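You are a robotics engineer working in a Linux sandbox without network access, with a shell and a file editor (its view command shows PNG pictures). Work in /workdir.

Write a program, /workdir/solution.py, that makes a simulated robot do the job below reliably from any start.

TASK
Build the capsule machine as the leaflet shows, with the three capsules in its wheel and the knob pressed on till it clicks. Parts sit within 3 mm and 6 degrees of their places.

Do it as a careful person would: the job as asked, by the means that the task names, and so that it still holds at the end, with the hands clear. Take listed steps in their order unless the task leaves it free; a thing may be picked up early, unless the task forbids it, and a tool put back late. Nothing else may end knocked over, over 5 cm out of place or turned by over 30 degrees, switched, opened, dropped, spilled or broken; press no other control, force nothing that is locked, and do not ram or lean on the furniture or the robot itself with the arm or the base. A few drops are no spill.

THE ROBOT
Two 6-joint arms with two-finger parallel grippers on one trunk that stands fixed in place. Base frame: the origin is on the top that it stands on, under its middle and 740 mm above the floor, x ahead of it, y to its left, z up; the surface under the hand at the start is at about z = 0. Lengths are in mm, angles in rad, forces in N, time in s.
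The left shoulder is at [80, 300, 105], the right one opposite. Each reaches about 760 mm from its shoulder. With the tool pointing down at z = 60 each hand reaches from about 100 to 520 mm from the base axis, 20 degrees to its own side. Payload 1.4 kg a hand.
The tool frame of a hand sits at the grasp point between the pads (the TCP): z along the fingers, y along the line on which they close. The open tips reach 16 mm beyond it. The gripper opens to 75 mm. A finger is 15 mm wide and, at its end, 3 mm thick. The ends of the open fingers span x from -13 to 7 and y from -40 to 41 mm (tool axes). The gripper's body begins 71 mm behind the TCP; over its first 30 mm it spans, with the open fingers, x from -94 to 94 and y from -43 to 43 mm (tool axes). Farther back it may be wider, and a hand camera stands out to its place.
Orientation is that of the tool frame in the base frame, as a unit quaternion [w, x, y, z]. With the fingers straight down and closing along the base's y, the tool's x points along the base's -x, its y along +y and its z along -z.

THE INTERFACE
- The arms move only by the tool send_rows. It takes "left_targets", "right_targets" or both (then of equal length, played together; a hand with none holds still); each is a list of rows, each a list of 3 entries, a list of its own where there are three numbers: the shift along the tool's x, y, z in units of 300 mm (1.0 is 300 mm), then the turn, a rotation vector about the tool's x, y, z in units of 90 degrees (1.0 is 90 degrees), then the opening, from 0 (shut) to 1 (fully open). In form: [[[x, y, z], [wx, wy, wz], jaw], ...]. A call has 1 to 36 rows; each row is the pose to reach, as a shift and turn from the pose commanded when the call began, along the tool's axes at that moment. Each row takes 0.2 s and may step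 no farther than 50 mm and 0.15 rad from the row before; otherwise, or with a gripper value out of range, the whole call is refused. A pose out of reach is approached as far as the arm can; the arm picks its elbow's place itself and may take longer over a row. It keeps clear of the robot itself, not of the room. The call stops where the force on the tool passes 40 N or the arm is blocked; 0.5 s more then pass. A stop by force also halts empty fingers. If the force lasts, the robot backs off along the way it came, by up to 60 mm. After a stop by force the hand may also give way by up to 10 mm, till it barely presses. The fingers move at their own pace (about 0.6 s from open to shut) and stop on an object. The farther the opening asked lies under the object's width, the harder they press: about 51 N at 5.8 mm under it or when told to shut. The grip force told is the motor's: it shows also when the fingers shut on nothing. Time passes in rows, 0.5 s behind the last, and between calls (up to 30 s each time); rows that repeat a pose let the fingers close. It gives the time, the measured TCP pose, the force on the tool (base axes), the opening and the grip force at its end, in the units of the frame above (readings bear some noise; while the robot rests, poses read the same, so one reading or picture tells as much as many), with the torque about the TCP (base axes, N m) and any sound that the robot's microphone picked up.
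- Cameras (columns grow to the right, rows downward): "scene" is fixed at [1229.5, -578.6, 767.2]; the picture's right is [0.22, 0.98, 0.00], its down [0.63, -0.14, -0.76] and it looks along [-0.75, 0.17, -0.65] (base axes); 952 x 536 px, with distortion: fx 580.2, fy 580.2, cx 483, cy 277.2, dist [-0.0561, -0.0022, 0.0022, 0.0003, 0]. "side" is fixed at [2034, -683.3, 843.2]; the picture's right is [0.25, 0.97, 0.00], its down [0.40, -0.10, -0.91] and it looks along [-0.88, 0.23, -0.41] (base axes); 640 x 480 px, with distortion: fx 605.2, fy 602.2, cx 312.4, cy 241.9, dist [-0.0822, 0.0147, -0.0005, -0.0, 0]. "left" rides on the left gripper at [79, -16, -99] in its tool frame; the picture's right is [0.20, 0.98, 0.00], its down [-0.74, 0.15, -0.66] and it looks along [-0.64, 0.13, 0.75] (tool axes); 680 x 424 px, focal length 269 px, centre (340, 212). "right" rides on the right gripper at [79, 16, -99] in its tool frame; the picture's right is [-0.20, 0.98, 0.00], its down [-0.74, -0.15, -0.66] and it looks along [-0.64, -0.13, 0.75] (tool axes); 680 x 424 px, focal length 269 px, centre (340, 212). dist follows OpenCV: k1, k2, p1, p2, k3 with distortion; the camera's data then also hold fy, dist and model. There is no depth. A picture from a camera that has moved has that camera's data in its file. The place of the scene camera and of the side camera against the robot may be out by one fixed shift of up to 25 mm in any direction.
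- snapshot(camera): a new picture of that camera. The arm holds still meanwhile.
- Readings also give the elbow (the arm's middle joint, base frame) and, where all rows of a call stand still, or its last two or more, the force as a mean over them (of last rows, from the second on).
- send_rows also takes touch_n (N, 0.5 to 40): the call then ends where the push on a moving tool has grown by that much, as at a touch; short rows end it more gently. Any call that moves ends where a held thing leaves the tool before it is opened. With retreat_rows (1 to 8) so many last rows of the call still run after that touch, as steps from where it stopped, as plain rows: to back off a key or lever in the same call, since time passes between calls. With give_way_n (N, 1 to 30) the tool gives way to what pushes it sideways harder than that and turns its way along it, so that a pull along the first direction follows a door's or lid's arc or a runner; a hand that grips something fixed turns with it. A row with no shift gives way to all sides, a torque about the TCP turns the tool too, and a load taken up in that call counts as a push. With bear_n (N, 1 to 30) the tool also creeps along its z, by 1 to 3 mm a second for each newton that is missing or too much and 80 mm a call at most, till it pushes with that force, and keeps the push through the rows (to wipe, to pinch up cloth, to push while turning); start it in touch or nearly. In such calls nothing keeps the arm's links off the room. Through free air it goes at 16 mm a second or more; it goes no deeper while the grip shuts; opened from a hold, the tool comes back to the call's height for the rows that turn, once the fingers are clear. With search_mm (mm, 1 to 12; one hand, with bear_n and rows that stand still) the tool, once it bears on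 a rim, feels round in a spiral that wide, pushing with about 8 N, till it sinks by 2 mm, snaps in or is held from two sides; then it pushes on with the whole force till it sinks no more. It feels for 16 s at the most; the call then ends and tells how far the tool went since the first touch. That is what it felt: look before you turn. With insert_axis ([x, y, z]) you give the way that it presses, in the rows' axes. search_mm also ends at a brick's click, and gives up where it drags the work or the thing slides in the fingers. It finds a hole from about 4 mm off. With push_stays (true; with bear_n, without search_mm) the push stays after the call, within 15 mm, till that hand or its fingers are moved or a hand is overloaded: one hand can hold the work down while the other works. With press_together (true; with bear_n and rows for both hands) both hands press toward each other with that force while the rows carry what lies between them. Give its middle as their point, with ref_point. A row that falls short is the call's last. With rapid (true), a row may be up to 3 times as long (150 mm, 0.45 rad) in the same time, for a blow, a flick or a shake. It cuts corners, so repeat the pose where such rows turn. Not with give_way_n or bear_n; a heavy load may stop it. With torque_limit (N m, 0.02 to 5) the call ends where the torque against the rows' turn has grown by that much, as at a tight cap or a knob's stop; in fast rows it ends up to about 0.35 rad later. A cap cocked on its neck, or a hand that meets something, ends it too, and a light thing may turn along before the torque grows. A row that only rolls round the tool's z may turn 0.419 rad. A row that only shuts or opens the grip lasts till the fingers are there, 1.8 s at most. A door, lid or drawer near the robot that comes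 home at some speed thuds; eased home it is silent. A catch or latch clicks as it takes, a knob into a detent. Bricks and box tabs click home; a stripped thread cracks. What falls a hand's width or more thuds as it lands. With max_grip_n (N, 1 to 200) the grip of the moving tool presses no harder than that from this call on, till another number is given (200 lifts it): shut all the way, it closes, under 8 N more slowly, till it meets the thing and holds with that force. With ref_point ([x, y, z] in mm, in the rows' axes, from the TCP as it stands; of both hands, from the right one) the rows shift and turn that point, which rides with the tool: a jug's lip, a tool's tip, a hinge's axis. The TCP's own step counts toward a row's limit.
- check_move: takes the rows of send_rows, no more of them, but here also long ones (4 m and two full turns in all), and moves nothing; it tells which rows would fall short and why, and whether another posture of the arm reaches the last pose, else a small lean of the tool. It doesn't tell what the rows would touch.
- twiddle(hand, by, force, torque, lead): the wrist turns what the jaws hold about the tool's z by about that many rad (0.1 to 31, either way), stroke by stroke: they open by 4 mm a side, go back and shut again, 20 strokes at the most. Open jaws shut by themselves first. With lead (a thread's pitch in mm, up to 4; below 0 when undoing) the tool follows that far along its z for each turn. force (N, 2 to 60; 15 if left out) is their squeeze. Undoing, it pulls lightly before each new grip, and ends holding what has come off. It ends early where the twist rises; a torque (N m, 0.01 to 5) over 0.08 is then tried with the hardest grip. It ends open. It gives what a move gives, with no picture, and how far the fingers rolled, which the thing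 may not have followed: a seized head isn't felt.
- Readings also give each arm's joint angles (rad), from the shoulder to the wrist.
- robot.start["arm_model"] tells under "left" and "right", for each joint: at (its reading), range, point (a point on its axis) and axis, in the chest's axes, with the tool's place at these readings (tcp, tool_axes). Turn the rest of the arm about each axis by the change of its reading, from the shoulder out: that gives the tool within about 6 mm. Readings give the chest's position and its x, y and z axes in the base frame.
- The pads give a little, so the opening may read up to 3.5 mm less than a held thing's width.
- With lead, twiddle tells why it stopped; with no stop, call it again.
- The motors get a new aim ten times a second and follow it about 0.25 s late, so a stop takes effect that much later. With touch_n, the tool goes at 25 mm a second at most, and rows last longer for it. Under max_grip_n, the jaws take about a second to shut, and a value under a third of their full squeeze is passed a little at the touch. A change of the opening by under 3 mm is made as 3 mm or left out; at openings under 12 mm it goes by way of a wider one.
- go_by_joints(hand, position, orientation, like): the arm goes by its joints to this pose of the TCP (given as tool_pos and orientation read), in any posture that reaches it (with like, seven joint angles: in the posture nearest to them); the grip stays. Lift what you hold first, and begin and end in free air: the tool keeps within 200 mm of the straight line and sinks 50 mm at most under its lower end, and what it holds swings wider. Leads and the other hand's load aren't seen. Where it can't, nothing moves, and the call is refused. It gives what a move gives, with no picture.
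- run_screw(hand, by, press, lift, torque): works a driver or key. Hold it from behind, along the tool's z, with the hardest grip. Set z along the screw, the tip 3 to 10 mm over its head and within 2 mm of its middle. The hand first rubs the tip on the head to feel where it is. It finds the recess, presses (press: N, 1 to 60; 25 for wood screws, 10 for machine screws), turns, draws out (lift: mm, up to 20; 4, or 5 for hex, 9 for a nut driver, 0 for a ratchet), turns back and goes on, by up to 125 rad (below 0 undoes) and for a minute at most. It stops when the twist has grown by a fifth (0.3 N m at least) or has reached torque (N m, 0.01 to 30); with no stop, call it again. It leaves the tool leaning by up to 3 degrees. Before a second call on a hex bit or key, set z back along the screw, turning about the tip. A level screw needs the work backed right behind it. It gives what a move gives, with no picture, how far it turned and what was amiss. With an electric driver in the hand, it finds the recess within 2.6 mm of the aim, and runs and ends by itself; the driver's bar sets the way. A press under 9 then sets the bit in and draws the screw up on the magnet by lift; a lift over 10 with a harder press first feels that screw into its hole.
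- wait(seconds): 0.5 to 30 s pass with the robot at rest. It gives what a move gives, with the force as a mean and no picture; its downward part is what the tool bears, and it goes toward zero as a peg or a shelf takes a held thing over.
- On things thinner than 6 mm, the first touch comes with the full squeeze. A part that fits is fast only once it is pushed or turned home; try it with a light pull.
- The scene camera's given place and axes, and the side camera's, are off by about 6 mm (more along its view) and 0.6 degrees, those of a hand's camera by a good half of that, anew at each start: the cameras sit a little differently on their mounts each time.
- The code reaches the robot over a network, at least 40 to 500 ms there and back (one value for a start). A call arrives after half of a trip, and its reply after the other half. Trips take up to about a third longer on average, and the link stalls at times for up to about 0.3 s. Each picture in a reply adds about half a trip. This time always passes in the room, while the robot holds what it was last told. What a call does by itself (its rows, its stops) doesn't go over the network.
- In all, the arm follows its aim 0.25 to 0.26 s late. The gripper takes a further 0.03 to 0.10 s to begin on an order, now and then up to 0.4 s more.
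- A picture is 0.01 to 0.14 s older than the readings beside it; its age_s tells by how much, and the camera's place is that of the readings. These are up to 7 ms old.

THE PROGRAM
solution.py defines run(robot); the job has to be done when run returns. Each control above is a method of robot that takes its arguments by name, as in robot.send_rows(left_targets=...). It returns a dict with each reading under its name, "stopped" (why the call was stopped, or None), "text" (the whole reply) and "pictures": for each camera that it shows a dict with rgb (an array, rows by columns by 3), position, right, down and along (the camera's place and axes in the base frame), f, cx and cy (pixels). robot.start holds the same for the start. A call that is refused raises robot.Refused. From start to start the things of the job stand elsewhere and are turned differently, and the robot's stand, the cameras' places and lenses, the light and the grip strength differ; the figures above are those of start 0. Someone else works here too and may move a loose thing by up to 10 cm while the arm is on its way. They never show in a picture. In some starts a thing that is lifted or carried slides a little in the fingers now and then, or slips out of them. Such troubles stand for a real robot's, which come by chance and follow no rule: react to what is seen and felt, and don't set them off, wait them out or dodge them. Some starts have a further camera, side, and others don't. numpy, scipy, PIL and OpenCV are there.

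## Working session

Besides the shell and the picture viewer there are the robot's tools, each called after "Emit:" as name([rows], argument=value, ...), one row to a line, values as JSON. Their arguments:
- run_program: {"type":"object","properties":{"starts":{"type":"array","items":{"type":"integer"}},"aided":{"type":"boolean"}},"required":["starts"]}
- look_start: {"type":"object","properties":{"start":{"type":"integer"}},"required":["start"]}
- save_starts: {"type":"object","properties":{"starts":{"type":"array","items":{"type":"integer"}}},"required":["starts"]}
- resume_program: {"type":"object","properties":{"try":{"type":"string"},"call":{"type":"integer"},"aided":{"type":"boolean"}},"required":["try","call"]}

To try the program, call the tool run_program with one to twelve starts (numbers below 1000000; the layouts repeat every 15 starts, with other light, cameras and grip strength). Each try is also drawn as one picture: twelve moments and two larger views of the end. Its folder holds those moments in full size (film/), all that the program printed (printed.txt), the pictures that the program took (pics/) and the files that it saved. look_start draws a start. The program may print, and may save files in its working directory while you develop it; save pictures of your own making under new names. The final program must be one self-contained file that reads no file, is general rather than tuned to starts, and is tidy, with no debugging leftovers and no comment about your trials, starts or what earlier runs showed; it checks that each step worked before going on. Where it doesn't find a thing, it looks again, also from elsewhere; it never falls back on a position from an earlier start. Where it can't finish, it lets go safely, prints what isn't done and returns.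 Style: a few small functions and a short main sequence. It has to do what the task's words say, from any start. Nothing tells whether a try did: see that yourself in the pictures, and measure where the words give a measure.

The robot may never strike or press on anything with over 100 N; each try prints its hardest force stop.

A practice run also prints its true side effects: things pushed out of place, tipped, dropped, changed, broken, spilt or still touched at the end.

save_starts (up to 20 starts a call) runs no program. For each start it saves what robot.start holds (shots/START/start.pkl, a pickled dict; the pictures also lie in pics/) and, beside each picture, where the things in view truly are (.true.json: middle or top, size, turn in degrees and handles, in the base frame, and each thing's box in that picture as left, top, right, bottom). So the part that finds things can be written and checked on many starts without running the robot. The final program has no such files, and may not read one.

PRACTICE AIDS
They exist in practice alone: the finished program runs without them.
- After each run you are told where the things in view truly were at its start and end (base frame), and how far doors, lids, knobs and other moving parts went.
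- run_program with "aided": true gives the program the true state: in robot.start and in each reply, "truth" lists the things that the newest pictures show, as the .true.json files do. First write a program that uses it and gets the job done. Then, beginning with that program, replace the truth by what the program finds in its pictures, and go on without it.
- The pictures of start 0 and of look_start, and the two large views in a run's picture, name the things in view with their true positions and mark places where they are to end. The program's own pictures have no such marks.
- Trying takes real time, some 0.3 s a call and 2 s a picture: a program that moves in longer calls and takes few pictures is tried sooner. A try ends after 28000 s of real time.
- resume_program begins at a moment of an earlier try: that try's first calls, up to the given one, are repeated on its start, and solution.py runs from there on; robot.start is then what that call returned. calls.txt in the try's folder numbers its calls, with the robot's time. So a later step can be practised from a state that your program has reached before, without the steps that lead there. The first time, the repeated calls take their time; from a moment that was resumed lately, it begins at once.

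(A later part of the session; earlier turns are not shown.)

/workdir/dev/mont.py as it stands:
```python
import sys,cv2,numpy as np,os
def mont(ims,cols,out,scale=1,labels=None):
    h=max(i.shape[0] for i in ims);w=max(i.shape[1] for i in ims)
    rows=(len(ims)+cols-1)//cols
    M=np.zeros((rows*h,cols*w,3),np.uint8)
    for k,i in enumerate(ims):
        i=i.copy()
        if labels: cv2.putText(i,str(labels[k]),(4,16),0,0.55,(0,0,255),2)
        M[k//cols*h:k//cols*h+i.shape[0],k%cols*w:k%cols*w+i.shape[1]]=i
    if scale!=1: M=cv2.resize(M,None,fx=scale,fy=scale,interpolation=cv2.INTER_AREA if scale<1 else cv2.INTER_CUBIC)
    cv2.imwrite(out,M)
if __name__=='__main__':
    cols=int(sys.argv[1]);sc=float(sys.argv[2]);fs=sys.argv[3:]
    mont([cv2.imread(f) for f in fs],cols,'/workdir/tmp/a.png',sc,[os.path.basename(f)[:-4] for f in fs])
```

```bash
cd /workdir && cat dev/src/j_steps.py dev/src/k_run.py
```

```text
# ---------------------------------------------------------------- finding

LOOKOUTS = [('right', 330, 130), ('right', 0, 150), ('right', -300, 30), ('left', -300, 200), ('left', -330, 40),
            ('left', -90, 220)]


def find_seated(scene, body, views):
    """Look for a lost thing in the seats into which it may have fallen."""
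    def support(seat):
        body.put(seat.frame, seat.place, np.zeros(6))
        body.loosen(scene.play(body) * 0.6)
        matches = [scene.match(view, body) for view in views]
        return sum(match.score - 0.5 for match in matches if match.count >= 20)

    seats = [seat for seat in empty_seats(scene) if seat.kind == body.kind]
    seat = max(seats + (free_spots(scene, body) if body.kind == 'pane' else []), key=support, default=None)
    if seat and support(seat) > 0.25:
        body.found = any([scene.fit(view, body) for view in views])
        if body.found and seat.frame is scene.housing and body.kind != 'knob' and seated(body, seat):
            body.seat = seat
    return body.found


def search(scene, views):
    """Look for everything that is missing; tell whether the work can go on."""
    fixed = [view for view in views if view.camera == 'scene']
    for kind in COUNTS:
        for body in scene.all(kind):
            if not (body.found or body.fallen and find_seated(scene, body, views)
                    or not scene.can_wait(body) and scene.find(body, views)
                    or kind not in ('post', 'pane') and len(views) > 1 and scene.find(body, fixed)):
                break
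    return all(body.known or scene.can_wait(body) and len(views) > 3 for body in scene.bodies)


def blind_spot(views):
    """The place among the parts that the hands' cameras have seen least of."""
    spots = carry(TABLE, mesh(np.arange(-460, 500, 40), np.arange(-140, 320, 40), [60]))
    seen = sum((v.shows(carry(inv(v.frame.world), spots)) for v in views if v.camera != 'scene'), RANDOM.random(len(spots)))
    return spots[((cdist(spots, spots) < 110) @ 0.2 ** seen).argmax()]


def lookouts(scene):
    """Hands and points to look at: where things were lost, the whole table, then what was seen least."""
    def hand(target, turn):
        return 'left' if turn % 2 and norm(target - scene.arms['left'].foot.local[:3, 3]) < 550 else 'right'

    lost = [body.lost_at for body in scene.bodies if not body.found and body.lost_at is not None]
    yield from [(hand(target, k), target) for target in lost for k in range(3)]
    yield from [(side, carry(TABLE, np.array([x, y, 30]))[0]) for side, x, y in LOOKOUTS]
    for k in range(10):
        target = blind_spot(scene.views)
        yield hand(target, k), target


def look_round(rig, at_least):
    """Look at the table from one place after another till every thing is found."""
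    scene, views = rig.scene, []
    for k, (hand, target) in enumerate(lookouts(scene)):
        if k % len(LOOKOUTS) == 0:
            for arm in scene.arms.values() if k else []:
                rig.park(arm)
            views.append(rig.look('scene'))
        if k >= at_least and search(scene, views[-7:]):
            return
        arm, heading = scene.arms[hand], None if k < at_least else RANDOM.uniform(0, 7)
        rig.park(scene.other(arm))
        views.append(rig.look(rig.aim(arm, target, 260 + max(scene.unseen_height(), 120), 70, heading)))
    if not search(scene, views[-7:]):
        raise Trouble('not found: ' + ', '.join(b.kind for b in scene.bodies if not b.found))


def survey(rig):
    scene = rig.scene
    view = scene.new_view('scene', rig.robot.start['pictures']['scene'])
    for body in 3 * [scene.all(kind)[0] for kind in ('housing', 'deck', 'wheel', 'lid', 'leaflet')]:
        if not body.found:
            scene.find(body, [view])
    for arm in scene.arms.values():
        rig.follow(arm, np.linspace(arm.q, np.r_[arm.q[0], -0.45, 1, 1.3, arm.q[4:]], 30))
    look_round(rig, len(LOOKOUTS))


# ---------------------------------------------------------------- taking and placing

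def grasp(rig, arm, body, grip):
    """Shut the fingers on a thing; the pads centre it and square it."""
    pinch, wider = PINCHES[body.kind], bulge(body.kind, grip)
    rig.jaws(arm, 0, max_grip_n=pinch.force)
    if not -5 < arm.opening - pinch.width < 2.5 + wider:
        reading = arm.opening
        rig.jaws(arm, pinch.opening)
        raise Trouble(f'no grip on the {body.kind}: the fingers read {reading:.0f} mm')
    body.attach(arm.tool)
    body.loosen(body.free * spread(1, 1.5))
    arm.held, body.seat, body.tried = body, None, []
    across, pad = grip[:3, 1], carry(grip, pinch.pad * Z)[0]
    rows = np.array([np.r_[across, np.cross(pad, across)] / 0.5, np.r_[0, 0, 0, np.cross(Z, across)] / DEG,
                     np.r_[0, 0, 0, Z] / DEG * (pinch.yaws is not ALL_ROUND and wider < 1)])
    rig.scene.belief.observe(arm.tool, body, inv(grip), rows.T @ rows, np.zeros(6))


def pick(rig, arm, body, grip):
    """Come down on a thing under the hand's own camera, take it and lift it."""
    planned, height = body.world, stand_off(body.shape, body.world, grip)
    body.tried.append(planned @ grip)
    rig.park(rig.scene.other(arm))
    rig.jaws(arm, PINCHES[body.kind].opening)
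    rig.approach(arm, planned @ grip, height)
    for k, level in enumerate((height - 14, min(height / 3, 14), 0)):
        check = rig.scene.fit if k or body.parent else rig.scene.review
        if check(rig.look(arm.hand, [body]), body) is False:
            (body.parent if body.parent is rig.scene.rack and not body.fallen else body).lose()
            raise Trouble(f'the {body.kind} is not where it was')
        turns = symmetries(body.kind)
        body.turn(turns[norm(twist(inv(planned) @ body.world @ turns)[:, 3:], axis=1).argmin()])
        if norm(twist(inv(planned) @ body.world) * body.free / spread(14, 12)) > 1:
            raise Trouble(f'the {body.kind} has moved')
        rig.settle(arm, up(level) @ body.world @ grip, 2 if level else 1.2)
    rig.sees(arm.hand, body)
    rig.settle(arm, body.world @ grip, 1.5)
    grasp(rig, arm, body, grip)
    rig.rise(arm, 45)
    body.jiggle(0.7, 1)
    rig.sees(arm.hand, body)


class Placing:
    """A held thing on its way down to a seat, watched by two cameras."""

    def __init__(self, rig, arm, seat, goal):
        self.rig, self.arm, self.body, self.seat, self.goal = rig, arm, arm.held, seat, goal
        self.drop, self.grip = goal[2, 3] - seat.place[2, 3], inv(arm.held.local)
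        self.mouth, self.aside = max(seat.entry - self.drop, 0), np.zeros(2)
        merits = entries(rig.scene, arm, arm.held, seat, (seat.frame.world @ goal @ self.grip)[None], self.drop)
        self.lean = seat.leans[merits.argmax()] * DEG * seat.place[:3, 0]
        self.cameras, self.watched, self.clicks = [arm.hand], [self.body], rig.clicks
        if seat.frame not in (rig.scene.housing, rig.scene.table):
            self.watched.insert(0, seat.frame)

    def station(self, height):
        """The thing's pose this far above its goal: wide of a wall beside the seat, and leaning till it is inside."""
        above = (height - self.mouth) / 30
        shift = np.r_[self.aside, height] + self.seat.detour * np.clip(above - 0.3, 0, 1) * Y
        return pose(self.goal[:3, 3] + shift, self.lean * np.clip(above + 1, 0, 1)) @ pose(-self.goal[:3, 3]) @ self.goal

    def tool(self, height):
        return self.seat.frame.world @ self.station(height) @ inv(self.body.local)

    def offset(self):
        """How the thing is shifted and turned from its way down, and its height, in the axes of what it goes on."""
        now = self.body.seen_from(self.seat.frame)
        height = now[2, 3] - self.goal[2, 3]
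        due = self.station(height)
        return (twist(inv(due) @ now).reshape(2, 3) @ due[:3, :3].T).ravel() + np.r_[height * Z, 0, 0, 0]

    def height(self):
        return self.offset()[2]

    def miss(self):
        """How far the thing's foot is from lying straight above its goal."""
        return norm(self.offset() * [1, 1, 0, 20, 20, self.body.shape.bounds.half[0] * self.body.free[5]])

    def watch(self):
        self.body.jiggle(0.3, 0.4)
        for camera in self.cameras:
            self.rig.sees(camera, *self.watched)
        if norm(twist(self.grip @ self.body.local)[3:5] * self.body.free[3]) > 14 * DEG:
            raise Trouble(f'the {self.body.kind} has swung in the fingers')

    def check_site(self):
        """Make sure that what the thing is to go on has not been moved; in doubt, the other hand looks from afar."""
        rig, scene, site = self.rig, self.rig.scene, self.seat.frame
        if site is scene.table or (far := rig.sees('scene', site)):
            return
        if (near := rig.sees(self.cameras[-1], site)) or False not in (far, near):
            return
        if len(self.cameras) == 1:
            camera = rig.aim(scene.other(self.arm), site.world[:3, 3], 380, 45)
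            if scene.follow_up(rig.look(camera, [site]), site):
                return
        raise Trouble(f'the {site.kind} has moved')

    def hover(self):
        rig, scene = self.rig, self.rig.scene
        rig.approach(self.arm, up(-90) @ self.tool(90), self.mouth + 16)
        if self.seat.frame in (scene.housing, scene.rack):
            self.check_site()
            target = carry(self.seat.frame.world @ self.goal, 0.7 * self.mouth * Z)[0]
            steep = self.body.kind in ('ramp', 'capsule')
            self.cameras.append(rig.aim(scene.other(self.arm), target, 210, 50 if steep else 25))
        elif self.body.kind == 'wheel':
            self.cameras.append('scene')
        self.check_site()
        self.body.jiggle(1, 1.5)

    def align(self):
        """Bring the thing just above the mouth of its seat."""
        for _ in range(4):
            self.watch()
            if self.miss() < 1.5 and self.height() < self.mouth + 11:
                break
            if self.height() > self.mouth + 24:
                self.rig.settle(self.arm, self.tool(self.height()), 1.2)
            self.rig.settle(self.arm, self.tool(self.mouth + 8), 1.2)
        for height in (5, 3, 1.5, 1.5, 1.5):
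            if self.height() > self.mouth + 2.5 or self.miss() > 0.8:
                self.rig.glide(self.arm, self.tool(self.mouth + height))

    def lower(self, height, push=0):
        path = self.arm.solve(between(self.arm.tool.world, self.tool(height)))
        self.rig.follow(self.arm, path, 5, False, push)

    def sink(self, gentle):
        """Go down in steps till the thing is home or held up; near the mouth, by more than `gentle` newtons."""
        height, push, force = self.height(), 0, self.arm.force[2]
        while height > (4 if self.drop else 0.3) and push < (3 if height < 2.5 else 9):
            step = 5 if height > self.mouth - 5 else 12
            self.lower(max(height - step, -2), push)
            gain, height = height - self.height(), self.height()
            push = max(push + 2.5 * (gain < 1.5) - 2.5 * (gain > 0.7 * step), 0)
            if height > self.mouth - 15 and self.arm.force[2] - force > gentle:
                break

    def press(self):
        """Push harder and harder, once more after the click; tell whether it came."""
        for push in range(8, 50, 3):
            clicked = self.rig.clicks > self.clicks
            self.lower(max(self.height() - 1, -3), push)
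            if clicked or norm(self.arm.force) > 35:
                break
        return self.rig.clicks > self.clicks

    def insert(self):
        """Lower the thing into its seat; where it is held up, lift it and try a little to the side."""
        home, felt, guided = self.seat.home, 0, False
        for k in range(7):
            if not guided:
                self.align()
            self.sink(6 + 0.5 * k if self.body.kind == 'pane' else 30)
            inside = self.height() < max(home + 1, min(self.mouth / 2, 13))
            felt += inside
            self.watch()
            if self.body.kind == 'knob' and self.seat.frame is self.rig.scene.housing:
                if self.height() < self.mouth - 6 and self.press():
                    return
            elif self.height() < home or felt == 2:
                return
            grooved = self.body.kind == 'pane' and self.height() < self.mouth - 12
            guided = grooved and not guided and abs(self.offset()[3:5]).max() < 4 * DEG
            if grooved:
                self.lower(self.height() + 3)
            elif not inside:
                self.aside = np.clip(0.3 * self.aside - 0.7 * self.offset()[:2] + RANDOM.normal(0, 0.3 * k, 2), -2.5, 2.5)
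            if not guided:
                self.rig.rise(self.arm, self.mouth + 9 - self.height())
        raise Trouble(f'the {self.body.kind} does not go in')

    def release(self):
        rig, arm, body, seat = self.rig, self.arm, self.body, self.seat
        rig.glide(arm, arm.tool.world, free=False)
        rig.jaws(arm, max(arm.opening, PINCHES[body.kind].width) + 11)
        arm.held, body.fallen = None, bool(self.goal[2, 2] < 0.5)
        if seat.frame is rig.scene.table:
            body.rest(body.world, 2, 2)
        else:
            body.put(seat.frame, up(-self.drop) @ self.goal, body.free * spread(0.5, 0.5))
        rig.rise(arm, stand_off(body.shape, body.world, arm.tool.seen_from(body)))

    def confirm(self, body, seat):
        """See that a thing lies where it was put, if need be from new sides."""
        rig, votes, body.seat = self.rig, 0, None
        others = (rig.aim(self.arm, body.world[:3, 3], 150 + body.shape.height, 60, heading) for heading in (0, 2, 4))
        for camera in itertools.chain(self.cameras, others):
            body.loosen(rig.scene.play(body) * (0.3 + self.drop / 40))
            shows = rig.sees(camera, body)
            votes += bool(shows) - (shows is False and body.kind == 'pane')
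            if shows and votes > 0:
                if seat.frame is not rig.scene.housing:
                    return
                if body.kind == 'knob' or seated(body, seat):
                    body.seat = seat
                    return
        if votes <= 0:
            body.lose()
        raise Trouble(f'the {body.kind} does not sit in its place')


def seated(body, seat):
    off = twist(inv(seat.place @ symmetries(body.kind)) @ body.local)
    lateral, vertical = dict(capsule=(19, 7), ramp=(2.6, 2.5)).get(body.kind, (5, 2.5))
    return ((norm(off[:, :2], axis=1) < lateral) & (off[:, 2] < vertical) & (off[:, 2] > -2 * vertical)
            & (norm((off * body.free)[:, 3:], axis=1) < 5 * DEG)).any()


def move(rig, plan):
    """Take a thing to a seat; capsules that the wheel has passed over are checked again."""
    if not plan.arm.held:
        pick(rig, plan.arm, plan.body, plan.grip)
    placing = Placing(rig, plan.arm, plan.seat, plan.goal)
    placing.hover()
    placing.insert()
    placing.release()
    placing.confirm(plan.body, plan.seat)
    for capsule in rig.scene.all('capsule'):
        if capsule.seat and plan.body.kind == 'wheel':
            placing.confirm(capsule, capsule.seat)


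def rake(rig, arm, body, path):
    """Lower a pocket of the held wheel over a thing and draw it along the table."""
    wheel, cover = arm.held, inv(body.world) @ path[0]
    placing = Placing(rig, arm, Seat('wheel', body, cover, body.shape.height - cover[2, 3]), cover)
    placing.hover()
    placing.insert()
    body.rest(path[-1] @ inv(cover), 6, 10)
    rig.follow(arm, arm.solve(path @ inv(wheel.local)), 8, free=False)
    rig.rise(arm, 80)


def slide(rig, arm, pane, grip, goal):
    """Press the fingertips lightly on a flat pane and slide it over the rack; the soft arm has to aim beyond the goal."""
    rig.approach(arm, up(14) @ pane.world @ grip, 10)
    for height in (12, 6):
        rig.sees(arm.hand, rig.scene.rack, pane)
        rig.settle(arm, up(height) @ pane.world @ grip, 1.5)
    for T in (pane.world, pose(30 * unit(((goal - pane.world) @ grip)[:3, 3])) @ goal):
        rig.follow(arm, arm.solve(between(arm.tool.world, T @ grip)), 5, free=False, push=3)
    rig.rise(arm, 40)


def scoop(rig, arm, pane, grip):
    """Run a finger under the overhanging corner of a pane, shut the other on it and lift it."""
    rig.approach(arm, scoop_poses(pane.world @ grip)[0], 20)
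    for k in (0, 0, 1, 2):
        if rig.sees(arm.hand, rig.scene.rack, pane) is False and k == 1:
            raise Trouble('the pane is not where it was')
        rig.settle(arm, scoop_poses(pane.world @ grip)[k], 1.5)
    rig.jaws(arm, 0, max_grip_n=PINCHES['pane'].force)
    rig.rise(arm, 80)
    upright = max(FLIPS @ grip, key=lambda T: T[2, 3])
    pane.put(arm.tool, inv(upright), spread(5, 6))
    grasp(rig, arm, pane, upright)
    pane.found = True
    rig.rise(arm, 15)
    rig.sees(arm.hand, pane)


def rescue(rig, pane):
    """Make one move toward taking up a pane that has fallen flat on the rack."""
    scene, arms = rig.scene, rig.scene.arms.values()
    plan = max((plan_scoop(scene, arm, pane) for arm in arms), key=lambda p: p.merit)
    if plan.goal is not None:
        plan = max((plan_slide(scene, arm, pane, plan.goal) for arm in arms), key=lambda p: p.merit)
    on_rack = (np.abs(carry(pane.seen_from(scene.rack), 41.5 * Z) - 24 * Z) < [80, 97, 12]).all()
    pane.fetches += 1
    pane.lose()
    if not (on_rack and np.isfinite(plan.merit) and pane.fetches < 9):
        raise Trouble('the fallen pane cannot be taken up')
    rig.park(scene.other(plan.arm))
    rig.jaws(plan.arm, 26)
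    if plan.goal is None:
        scoop(rig, plan.arm, pane, plan.grip)
    else:
        slide(rig, plan.arm, pane, plan.grip, plan.goal)


# ---------------------------------------------------------------- the job

def take_stock(rig):
    """Check in the fixed camera that the loose things are where they were; find what is missing."""
    scene = rig.scene
    view = rig.look('scene')
    for body in scene.known():
        if body.parent is None and body.kind not in ('mast', 'rack', 'post'):
            scene.follow_up(view, body)
    if not all(body.known for body in scene.bodies):
        look_round(rig, 1)


def recover(rig):
    """Lift both hands clear after a mishap."""
    for arm in rig.scene.arms.values():
        rig.rise(arm, 30)
        rig.lift_clear(arm)
    for arm in rig.scene.arms.values():
        if not arm.held:
            with contextlib.suppress(Trouble):
                rig.park(arm)


def out_of_reach(scene, wanted=12):
    """The things that have to be raked nearer, the farthest first, then those that may lie in their way."""
    loose = [b for b in scene.all('capsule') + scene.all('lid') if b.parent is None and b.fetches < 3]
    loose.sort(key=lambda b: -norm(b.seen_from(scene.arms['right'].foot)[:2, 3]))
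    far = [b for b in loose if handiness(scene, b) < wanted]
    return far and far + [b for b in loose if b not in far and b.fetches < 1]


def fetch(rig):
    """Make one move toward raking a thing into reach with the wheel; tell whether there was one."""
    arm, wheel = rig.scene.arms['right'], rig.scene.all('wheel')[0]
    for body in out_of_reach(rig.scene):
        if plan := plan_rake(rig.scene, arm, wheel, body):
            body.fetches += 1 if arm.held else 0.4
            rake(rig, arm, body, plan.goal) if arm.held else pick(rig, arm, wheel, plan.grip)
            return True
    return False


def advance(rig):
    """Make one move toward the finished machine."""
    scene = rig.scene
    take_stock(rig)
    seats, wheel = empty_seats(scene), scene.all('wheel')[0]
    kind, idle = seats[0].kind, not any(arm.held for arm in scene.arms.values())
    loose = [body for body in scene.all(kind) if body.known and not body.seat]
    if kind == 'pane' and not any(pane.parent for pane in loose):
        rescue(rig, loose[0])
    elif kind in ('capsule', 'lid') and idle and wheel.fetches < 2 and out_of_reach(scene, 10 if len(seats) == 3 else -10):
        move(rig, plan_aside(scene, scene.arms['right'], wheel))
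        wheel.fetches += 1
    elif not (kind == 'wheel' and fetch(rig)):
        move(rig, plan_next(scene, loose, seats))


def persevere(rig, task, *arguments):
    """Do a task, and begin it again after each mishap."""
    for _ in range(5):
        try:
            return task(rig, *arguments)
        except Trouble as trouble:
            print('Trying again:', trouble)
        with contextlib.suppress(Trouble):
            recover(rig)
    return task(rig, *arguments)


def build(rig):
    for _ in range(60):
        if empty_seats(rig.scene):
            persevere(rig, advance)


def let_go(rig, arm):
    """Set down whatever a hand still holds, and withdraw it."""
    if arm.held:
        move(rig, plan_aside(rig.scene, arm, arm.held))
    rig.park(arm)


def run(robot):
    rig = Rig(robot)
    try:
        persevere(rig, survey)
        build(rig)
    except Trouble as trouble:
        print('Stopped:', trouble)
    for arm in rig.scene.arms.values():
        try:
            persevere(rig, let_go, arm)
        except Trouble as trouble:
            print(f'The {arm.hand} hand is not clear:', trouble)
    missing = [body.kind for body in rig.scene.bodies if body.kind in PINCHES and not body.seat]
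    print('Not in place: ' + ', '.join(missing) if missing else 'The capsule machine is built.')
```

```bash
cd /workdir && ls runs/065_start281 runs/040_start221 | head -60; cat dev/lib.py; cat dev/harness.py; cat dev/recon.py; cat tmp/check.py; tail -30 runs/065_start281/calls.txt; ls -d runs/* | awk -F_start '$2%15==11'
```

```text
runs/040_start221:
c026.pkl
c095.pkl
c1011.pkl
c1094.pkl
c1145.pkl
c151.pkl
c205.pkl
c236.pkl
c261.pkl
c301.pkl
c357.pkl
c408.pkl
c454.pkl
c501.pkl
c564.pkl
c615.pkl
c668.pkl
c731.pkl
c796.pkl
c899.pkl
c955.pkl
calls.txt
film
film.png
log.txt
plays.txt
printed.txt
solution.py

runs/065_start281:
calls.txt
film
film.png
pics
printed.txt
solution.py
import glob,os,pickle,json,sys,time
os.environ.setdefault('OPENBLAS_NUM_THREADS','1')
for _f in sorted(glob.glob('/workdir/dev/src/*.py')): exec(compile(open(_f).read(),_f,'exec'))
sys.path.insert(0,'/workdir/dev')
from mont import mont
np.set_printoptions(precision=2,suppress=True,linewidth=170)
NAME={'machine housing':'housing','capsule ramp':'ramp','catch cup':'cup','deck plate':'deck','dosing wheel':'wheel','prize capsule':'capsule','grooved post':'post','window pane':'pane'}
def truthparts(tr):
    P=[]
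    for t in tr:
        n=NAME.get(t['name'],t['name']);T=about(Z,t['yaw']*DEG,[*t['centre'][:2],t['foot_top_z'][0]])
        if n=='housing': T=T@pose((0,30,0))
        P.append([n,T])
    return P
def overlay(rgb,view,scene,sc=2,only=None):
    im=cv2.resize((255*(rgb[...,::-1]/255.)**.8).astype(np.uint8),None,fx=sc,fy=sc,interpolation=cv2.INTER_CUBIC)
    for i,b in enumerate(scene):
        if only is not None and i not in only: continue
        try: p,_,_=view.outline([b],scene[:i]+scene[i+1:],1500)
        except ValueError: continue
        for x,y in (view.project(p)+.5)*sc-.5: cv2.circle(im,(int(round(x)),int(round(y))),1 if sc>=2 else 0,(255,0,255) if b[0].colour not in('purple','red') else (0,255,0),-1)
    return im
def load(s):
    st=pickle.load(open(f'/workdir/shots/{s}/start.pkl','rb'))
    tr=truthparts(json.load(open(f'/workdir/shots/{s}/pics/000_scene.true.json'))['things'])
    return st,tr
def errs(sc,tr):
    B=[b for b in sc.known() if b.kind in('housing','deck','wheel')]
    A=np.array([b.world[:2,3] for b in B]);Tt=np.array([[T for n,T in tr if n==b.kind][0][:2,3] for b in B])
    a,b=A-A.mean(0),Tt-Tt.mean(0);ang=np.arctan2((a[:,0]*b[:,1]-a[:,1]*b[:,0]).sum(),(a*b).sum())
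    G=pose([*Tt.mean(0),0])@about(Z,ang)@pose([*-A.mean(0),0]);o={}
    for b in sc.known():
        c=[twist(inv(T)@G@b.world) for n,T in tr if n==b.kind]
        if c:
            e=min(c,key=lambda e:norm(e[:2]));p=PERIOD.get(b.kind,360)
            o[b]=(norm(e[:2]),(e[5]/DEG+p/2)%p-p/2 if p else 0)
    return o,G
def truescene(s):
    st,tr=load(s);sc=Scene(st);v=sc.new_view('scene',st['pictures']['scene'])
    used=[]
    for n,T in tr:
        b=[b for b in sc.all(n) if not b.known][0];b.rest(T,.3,.3)
    for k in('deck','wheel','housing','ramp','cup')*2: sc.fit(v,sc.all(k)[0])
    return st,tr,sc,v
def fullscene(s):
    st,tr=load(s);sc=Scene(st);v=sc.new_view('scene',st['pictures']['scene'])
    for n,T in tr:
        if n!='pane': b=[b for b in sc.all(n) if not b.known][0];b.rest(T,.3,.3)
    P=[T for n,T in tr if n=='pane'];R=P[0].copy();R[:3,3]=np.mean([T[:3,3] for T in P],0)*[1,1,0];sc.rack.rest(R,.3,.3)
    for k in('deck','wheel','housing','ramp','cup')*2: sc.fit(v,sc.all(k)[0])
    for k in('lid','leaflet','knob'): sc.find(sc.all(k)[0],[v])
    if not sc.all('knob')[0].found: sc.all('knob')[0].rest(pose((330,60,0)),1,1)
    return st,tr,sc,v
LAYOUTS=[0,1,2,33,4,5,6,7,8,9,10,11,12,13,14]
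exec(open('/workdir/dev/harness.py').read())
def loadview(run,n,fingers=True):
    d=_load(glob.glob('/workdir/runs/%s/v%03d.pkl'%(run,n))[0]);p=d['picture'];p['rgb']=cv2.imdecode(p['rgb'],-1)
    return d['scene'],d['camera'],p

def runtruth(run):
    return load(run.split('start')[1])[1]
def replay(run,upto=None):
    """Scene after the survey, with its views rebuilt."""
    sc=_load('/workdir/runs/%s/survey.pkl'%run)['scene']
    frames=sc.spare[-len(glob.glob('/workdir/runs/%s/v*.pkl'%run)):];sc.spare=sc.spare[:-len(frames)];rgbs=[]
    for n,fr in enumerate(frames,1):
        s0,cam,p=loadview(run,n);v=s0.new_view(cam,p)
        if cam!='scene': s0.fit_fingers(v,s0.arms[cam])
        v.frame=fr;v.n=n;v.rgb=p['rgb'];sc.views.append(v)
    return sc
def known(sc,v): return [(b.shape,b.seen_from(v.frame)) for b in sc.known()]
def rebuilt(run,n,back=7):
    """State just before view n+1, with the last views rebuilt."""
    d=_load('/workdir/runs/%s/v%03d.pkl'%(run,n+1));sc=d['scene'];fr=d['frames'][-back:];sc.spare=sc.spare[:-len(d['frames'])]
    for k,f in enumerate(fr):
        m=n-len(fr)+1+k;s0,cam,p=loadview(run,m);v=s0.new_view(cam,p)
        if cam!='scene' and not s0.arms[cam].held: s0.fit_fingers(v,s0.arms[cam])
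        v.frame,v.n,v.rgb=f,m,p['rgb'];sc.views.append(v)
    return sc


# ======== dev harness
import pickle,time,os,sys,io,traceback,resource
np.set_printoptions(precision=2,suppress=True,linewidth=200)
_IDS={id(s):k for k,s in list(SHAPES.items())+list(enumerate(FINGERS))}
class _P(pickle.Pickler):
    def persistent_id(self,o):
        if isinstance(o,Shape): return ('shape',_IDS[id(o)])
        if isinstance(o,View): return ('view',0)
        if isinstance(o,type) and o.__name__ in ('Scene','Belief','Frame','Body','Arm','Seat','Plan','Pinch'): return ('cls',o.__name__)
class _U(pickle.Unpickler):
    def persistent_load(self,p):
        return (SHAPES[p[1]] if isinstance(p[1],str) else FINGERS[p[1]]) if p[0]=='shape' else globals()[p[1]] if p[0]=='cls' else None
def _dump(name,sc,**k):
    with open(name,'wb') as f: _P(f).dump(dict(scene=sc,frames=[v.frame for v in sc.views],rng=RANDOM.bit_generator.state,**k))
def _load(name):
    d=_U(open(name,'rb')).load();sc=d['scene'];sc.spare+=d['frames'];sc.views=[];[b.__dict__.setdefault('free',np.array([1]*3+[b.kind!='capsule']*2+[b.kind not in('capsule','knob')])) for b in sc.bodies];sc.foreseen=[];[(b.__dict__.setdefault('fetches',0),b.__dict__.setdefault('fallen',False),b.__dict__.setdefault('tried',[]),b.__dict__.setdefault('lost_at',None)) for b in sc.bodies];sc.__dict__.setdefault('levels',{c:[] for c in sc.cameras});RANDOM.bit_generator.state=d['rng'];return d
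_S=dict(n=0,clock=0,calls=0,t0=time.process_time())
def log(*a): print('[%3d c%3d t%4.0f cpu%3.0f]'%(_S['n'],_S['calls'],_S['clock'],time.process_time()-_S['t0']),*a,file=open('log.txt','a'))
def _name(sc,b): return b.kind+(str(sc.all(b.kind).index(b)) if COUNTS.get(b.kind,1)>1 else '')
def _v(t): return ' '.join('%.1f'%x for x in np.r_[t[:3],t[3:]/DEG])
def _wrap(owner,name):
    def deco(f):
        old=owner[name] if isinstance(owner,dict) else getattr(owner,name)
        def new(*a,**k): return f(old,*a,**k)
        if isinstance(owner,dict): owner[name]=new
        else: setattr(owner,name,new)
    return deco
_NAME={'machine housing':'housing','capsule ramp':'ramp','catch cup':'cup','deck plate':'deck','dosing wheel':'wheel','prize capsule':'capsule','grooved post':'post','window pane':'pane'}
def _true(p):
    tr=_S.pop('truth',None)
    if not tr or p.seat.frame is not p.rig.scene.housing: return ''
    P=[(_NAME.get(t['name'],t['name']),about(Z,t.get('yaw',0)*DEG,[*t['centre'][:2],t['foot_top_z'][0]])) for t in (tr['things'] if isinstance(tr,dict) else tr) if 'centre' in t]
    for n,T in P:
        if n=='housing': _S['H']=T@pose((0,30,0))
    c=[twist(inv(p.goal)@inv(_S['H'])@T) for n,T in P if n==p.body.kind and 'H' in _S]
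    if not c: return ''
    e=min(c,key=lambda e:norm(e[:3]));per=PERIOD.get(p.body.kind,360) or 360
    return 'TRUE %.1f %.1f %.1f yaw %.1f'%(*e[:3],(e[5]/DEG+per/2)%per-per/2)
def _install():
    @_wrap(Rig,'call')
    def _(old,rig,tool,**k):
        r=old(rig,tool,**k);_S['clock']=r['clock'];_S['calls']+=1;_S['reply']=r
        extra=[l for l in r['text'].split('\n') if not l.startswith(('left_','right_','chest ','clock','right joints allow','left joints allow','stops so far'))]
        if extra: log('   said',extra)
        if r.get('truth'): _S['truth']=r['truth']
        return r
    @_wrap(Scene,'new_view')
    def _(old,sc,cam,pic):
        _S['n']+=1;_S['calls']+=_S['n']>1
        ok,png=cv2.imencode('.png',pic['rgb'])
        _dump('v%03d.pkl'%_S['n'],sc,camera=cam,picture={**pic,'rgb':png})
        log('view',cam);v=old(sc,cam,pic);v.n=_S['n'];return v
    @_wrap(Scene,'fit')
    def _(old,sc,view,body,*a,**k):
        before=body.seen_from(view.frame);r=old(sc,view,body,*a,**k);m=_S['m']
        log('   fit v%d'%view.n,_name(sc,body),r,'q%.2f n%d s%.1f |'%(m.quality,m.count,getattr(m,'surprise',0)),_v(twist(inv(before)@body.seen_from(view.frame))));return r
    @_wrap(Match,'__init__')
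    def _(old,m,*a,**k): old(m,*a,**k);_S['m']=m
    @_wrap(Scene,'fit_fingers')
    def _(old,sc,view,arm):
        b=arm.fingers[0].seen_from(arm.eye);old(sc,view,arm);m=_S['m'];log('   fingers q%.2f n%d |'%(m.quality,m.count),_v(twist(inv(b)@arm.fingers[0].seen_from(arm.eye))))
    @_wrap(Scene,'find')
    def _(old,sc,body,views):
        r=old(sc,body,views);log('find',_name(sc,body),r,_v(twist(body.world)) if r else '');return r
    @_wrap(Rig,'follow')
    def _(old,rig,arm,path,*a,**k):
        t=old(rig,arm,path,*a,**k);A,B=arm.links(path[-1])[6],arm.tool.world
        log('   move',arm.hand[0],'%.0f'%norm(arm.links(path[0])[6][:3,3]-A[:3,3]),'to',A[:3,3].round(),'miss',(B-A)[:3,3].round(1),((arm.q-path[-1])/DEG).round(1),'F',np.round(_S['reply'][arm.hand+'_ft_force']),'open',arm.opening);return t
    @_wrap(Rig,'play')
    def _(old,rig,arm,commands,*a,**k):
        q0,c0=arm.q,arm.command
        try: return old(rig,arm,commands,*a,**k)
        finally: _S['last']='F%s dq%s'%(arm.force.round(),((arm.q-np.atleast_2d(commands)[-1])/DEG).round(1));open('plays.txt','a').write(' '.join('%.3f'%x for x in np.r_[_S['calls'],arm.side,bool(arm.held),np.r_[q0,c0,arm.q,arm.command]/DEG])+'\n')
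    @_wrap(Trouble,'__init__')
    def _(old,t,*a): old(t,*a);log('TROUBLE',*a,*([_S.get('last')] if 'held up' in a[0] else []))
    @_wrap(globals(),'plan_next')
    def _(old,sc,bodies,seats):
        p=old(sc,bodies,seats);log('PLAN',_name(sc,p.body),p.arm.hand,'merit %.0f'%p.merit,'tilt %.0f'%(np.arccos(-p.grip[2,2])/DEG),'grip',p.grip[:3,3].round(),'to',getattr(p.seat.frame,'kind','table'),_v(twist(p.goal)));return p
    @_wrap(globals(),'advance')
    def _(old,rig):
        _dump('c%03d.pkl'%_S['calls'],rig.scene,S={k:_S[k] for k in('n','calls','clock')});log('ADVANCE',empty_seats(rig.scene)[0].kind);return old(rig)
    @_wrap(globals(),'plan_rake')
    def _(old,sc,arm,w,c):
        p=old(sc,arm,w,c);R=lambda T:norm(T[:2,3]-[60,-300]);log('RAKEPLAN',_name(sc,c),'r %.0f'%R(c.world),p and 'merit %.0f tilt %.0f z %.0f from %s to %s r %.0f'%(p.merit,np.arccos(-p.grip[2,2])/DEG,p.grip[2,3],p.goal[0][:2,3].round(),p.goal[-1][:2,3].round(),R(p.goal[-1]@inv(p.goal[0])@c.world)));return p
    for nm in ('plan_scoop','plan_slide'):
        @_wrap(globals(),nm)
        def _(old,sc,arm,pane,*a,nm=nm):
            p=old(sc,arm,pane,*a);M=lambda T:(inv(sc.rack.world)@T@up(41.5))[:3,3].round();log('PLAN',nm,arm.hand,'merit %.0f'%p.merit,'tilt %.0f'%(np.arccos(abs(p.grip[2,2]))/DEG),'from',M(pane.world),'to',p.goal is not None and M(p.goal));return p
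    @_wrap(globals(),'grasp')
    def _(old,rig,arm,body,grip):
        a=twist(inv(grip)@arm.tool.seen_from(body));old(rig,arm,body,grip);log('GRASP off',_v(a),'->',_v(twist(inv(grip)@inv(body.local))),'open',arm.opening,_S['reply'][arm.hand+'_finger_force'])
    for nm in ('watch','sink','release','press'):
        @_wrap(Placing,nm)
        def _(old,p,*a,nm=nm):
            try: return old(p,*a)
            finally: log(' '+nm.upper(),p.body.kind,_v(p.offset()),'| m%.0f'%p.mouth,_true(p) if nm!='sink' else '')
    @_wrap(Rig,'look')
    def _(old,rig,*a,**k):
        R=rig.robot
        class W:
            def snapshot(s,**kk):
                r=R.snapshot(**kk)
                if r.get('truth'): _S['truth']=r['truth']
                return r
        rig.robot=W()
        try: return old(rig,*a,**k)
        finally: rig.robot=R
    'Fake' in globals() or exec(open('/workdir/dev/hooks.py').read(),globals())
_run=run
def run(robot):
    _install()
    try: globals().get('dev_run',_run)(robot)
    except Exception: log(traceback.format_exc())
    log('END rss',resource.getrusage(resource.RUSAGE_SELF).ru_maxrss//1024)
def _resume(robot,name):
    d=_load('/workdir/runs/%s.pkl'%name);_S.update(d.get('S',{}));rig=Rig.__new__(Rig);rig.robot,rig.scene,rig.clicks=robot,d['scene'],0;_S['reply']=robot.start
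    for b in rig.scene.bodies:
        if b.kind in SHAPES: b.shape=SHAPES[b.kind]
    for a in rig.scene.arms.values(): a.__dict__.setdefault('extra',np.zeros(6))
    steps=rig.scene.steps=leaflet_steps(rig.scene.housing)
    for b in rig.scene.bodies:
        if b.seat: b.seat=min([s for st in steps for s in st if s.kind==b.kind],key=lambda s:norm(s.place[:2,3]-b.seat.place[:2,3]))
    return rig
exec(open('/workdir/dev/lib.py').read())
def pic(run,n):
    f=glob.glob('/workdir/runs/%s/pics/%03d_*.png'%(run,n))[0];p=json.load(open(f[:-3]+'json'));p['rgb']=cv2.imread(f)[...,::-1].copy();return f.split('_')[-1][:-4],p
def built(s,upto=7,wheel=0):
    st,tr=load(s);sc=Scene(st)
    sc.housing.rest([T for n,T in tr if n=='housing'][0],1,.3)
    P=[T for n,T in tr if n=='pane'];R=P[0].copy();R[:3,3]=np.mean([T[:3,3] for T in P],0)*[1,1,0];sc.rack.rest(R,2,1)
    for step in sc.steps[:upto]:
        for b,seat in zip(sc.all(step[0].kind),step):
            b.put(sc.housing,seat.place,b.free*spread(4 if b.kind=='capsule' else .5,.5));b.found=True;b.seat=seat
    for a in sc.arms.values(): setq(a,PARK[a.hand],75)
    return st,sc
def setq(a,q,opening):
    s=a.side;a.read({a.hand+'_joint angles':[s*q[0],q[1],0,q[2],q[3],s*q[4]+np.pi/2,s*q[5]],a.hand+'_opening':opening,a.hand+'_ft_force':[0,0,0]})
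def place(st,sc,cam,p,opening):
    if cam in sc.arms:
        a=sc.arms[cam];mount=inv(tool_reading(st,cam))@camera_pose(st['pictures'][cam])
        setq(a,chain_angles(inv(a.home)@camera_pose(p)@inv(mount)),opening)
def look(st,sc,cam,p,opening):
    place(st,sc,cam,p,opening);v=sc.new_view(cam,p);v.rgb=p['rgb']
    if cam in sc.arms: sc.fit_fingers(v,sc.arms[cam])
    return v
import numpy as np
# housing, ramp, cup, deck, wheel, 3 capsules, then post, pane alternating (x y z yaw)
D={272:"386 -255 54 133;397 -246 30 133;443 -204 20 133;364 -276 86 133;365 -277 139 43;339 -299 95 0;342 -250 95 0;389 -300 95 0;368 -180 127 133;414 -230 122 133;460 -279 127 133;410 -325 122 -137;268 -272 127 132;319 -226 122 -137;360 -372 127 44;314 -322 122 133",
274:"405 -261 54 136;415 -251 30 136;459 -207 20 136;384 -283 86 136;385 -283 139 -44;352 -266 96 0;360 -307 95 0;415 -300 95 0;386 -379 127 47;433 -330 122 -135;481 -282 127 -44;433 -234 122 136;288 -284 127 46;336 -236 122 -134;383 -187 127 136;337 -332 122 136",
267:"323 -308 54 129;334 -300 30 129;383 -261 20 129;299 -328 86 129;300 -328 139 39;273 -349 95 0;328 -352 96 0;278 -300 95 0;310 -232 127 130;257 -275 122 -141;204 -317 127 39;342 -380 122 -141;289 -423 127 38;247 -370 122 -51;395 -338 127 -51;353 -285 122 -51",
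268:"419 -234 54 125;430 -225 30 125;482 -190 20 125;395 -251 86 125;395 -252 139 125;368 -271 95 0;375 -224 95 0;407 -284 96 0;378 -346 127 35;434 -306 122 -145;300 -234 127 122;356 -196 122 -145;489 -267 127 125;450 -212 122 125;411 -156 127 35;339 -291 122 125",
269:"375 -269 54 146;382 -257 30 146;418 -205 20 146;359 -294 86 146;360 -294 139 -125;341 -321 95 0;331 -275 95 0;386 -313 95 0;453 -275 127 56;302 -255 122 -124;264 -312 127 56;397 -237 122 146;378 -388 127 56;415 -331 122 56;340 -199 127 146;321 -351 122 -34",
270:"387 -268 54 128;399 -260 30 128;448 -221 20 128;363 -287 86 128;363 -287 139 -52;337 -313 94 0;343 -260 95 0;384 -312 95 0;375 -191 127 128;417 -244 122 128;353 -382 127 -52;311 -330 122 129;269 -276 127 38;322 -234 122 -142;460 -298 127 129;407 -340 122 -141",
271:"354 -309 54 -48;344 -318 30 -48;297 -360 20 -48;377 -290 86 -48;377 -291 139 -49;360 -258 94 0;396 -319 95 0;397 -260 95 0;281 -284 127 132;422 -341 122 -138;382 -193 127 42;428 -245 122 132;372 -386 127 42;331 -239 122 -139;473 -295 127 132;326 -335 122 132",
275:"410 -244 54 129;421 -235 30 129;470 -197 20 129;386 -263 86 129;386 -264 139 129;405 -289 95 0;360 -284 95 0;364 -238 95 0;377 -359 127 -49;429 -316 122 -141;396 -168 127 129;344 -211 122 -141;291 -254 127 129;334 -306 122 129;482 -273 127 129;440 -221 122 -51",
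278:"304 -184 54 130;315 -176 30 130;363 -135 20 130;281 -204 86 130;282 -204 139 130;261 -176 95 0;253 -226 95 0;303 -229 95 0;377 -212 127 130;334 -160 122 130;185 -194 127 131;229 -247 122 -51;290 -107 127 131;238 -151 122 39;272 -299 127 129;324 -256 122 40",
279:"308 -291 54 133;318 -282 30 133;364 -239 20 134;286 -312 86 133;286 -312 139 134;261 -335 95 0;262 -288 95 0;308 -337 95 0;190 -309 127 -47;236 -359 122 -47;283 -408 127 43;336 -266 122 133;382 -315 127 -47;240 -263 122 43;289 -216 127 43;333 -361 122 43"}
W=lambda a,p:abs((a+p/2)%p-p/2)
for s,t in D.items():
    A=np.array([[float(v) for v in r.split()] for r in t.split(';')]);a=np.radians(A[0,3])
    R=np.array([[np.cos(a),-np.sin(a)],[np.sin(a),np.cos(a)]]);L=(A[:,:2]-A[0,:2])@R-[0,30];y=A[:,3]-A[0,3]
    def e(idx,places,p):
        d=np.linalg.norm(L[idx][:,None]-np.array(places),axis=2);assert len(set(d.argmin(1)))==len(idx)
        return '%.1fmm/%d°'%(d.min(1).max(),W(y[idx],p).max() if p else 0)
    print(s,'ramp',e([1],[(0,-44.7)],360),'cup',e([2],[(0,-107)],360),'deck',e([3],[(0,0)],360),'wheel',e([4],[(0,0)],90),
      'posts',e([8,10,12,14],[(68,68),(68,-68),(-68,68),(-68,-68)],90),'panes',e([9,11,13,15],[(68,0),(0,-68),(-68,0),(0,68)],90),
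      'capsules',L[5:8].round().astype(int).tolist())
449 731.1 s send_rows
450 734.8 s send_rows
451 736.5 s send_rows
452 736.6 s snapshot
453 736.9 s snapshot
454 741.2 s send_rows
455 745.5 s send_rows
456 745.6 s snapshot
457 763.6 s send_rows
458 765.2 s send_rows
459 769.5 s send_rows
460 773.8 s send_rows
461 775.4 s send_rows
462 775.5 s snapshot
463 775.8 s snapshot
464 779.8 s send_rows
465 783.6 s send_rows
466 783.7 s snapshot
467 801.7 s send_rows
468 803.3 s send_rows
469 807.0 s send_rows
470 810.6 s send_rows
471 812.2 s send_rows
472 812.3 s snapshot
473 812.6 s snapshot
474 816.4 s send_rows
475 819.5 s send_rows
476 819.6 s snapshot
477 839.3 s send_rows
478 842.7 s send_rows
runs/026_start71
runs/030_start161
runs/031_start176
runs/032_start191
runs/040_start221
runs/055_start221
runs/057_start221
runs/058_start221
runs/061_start251
runs/062_start266
runs/065_start281
```

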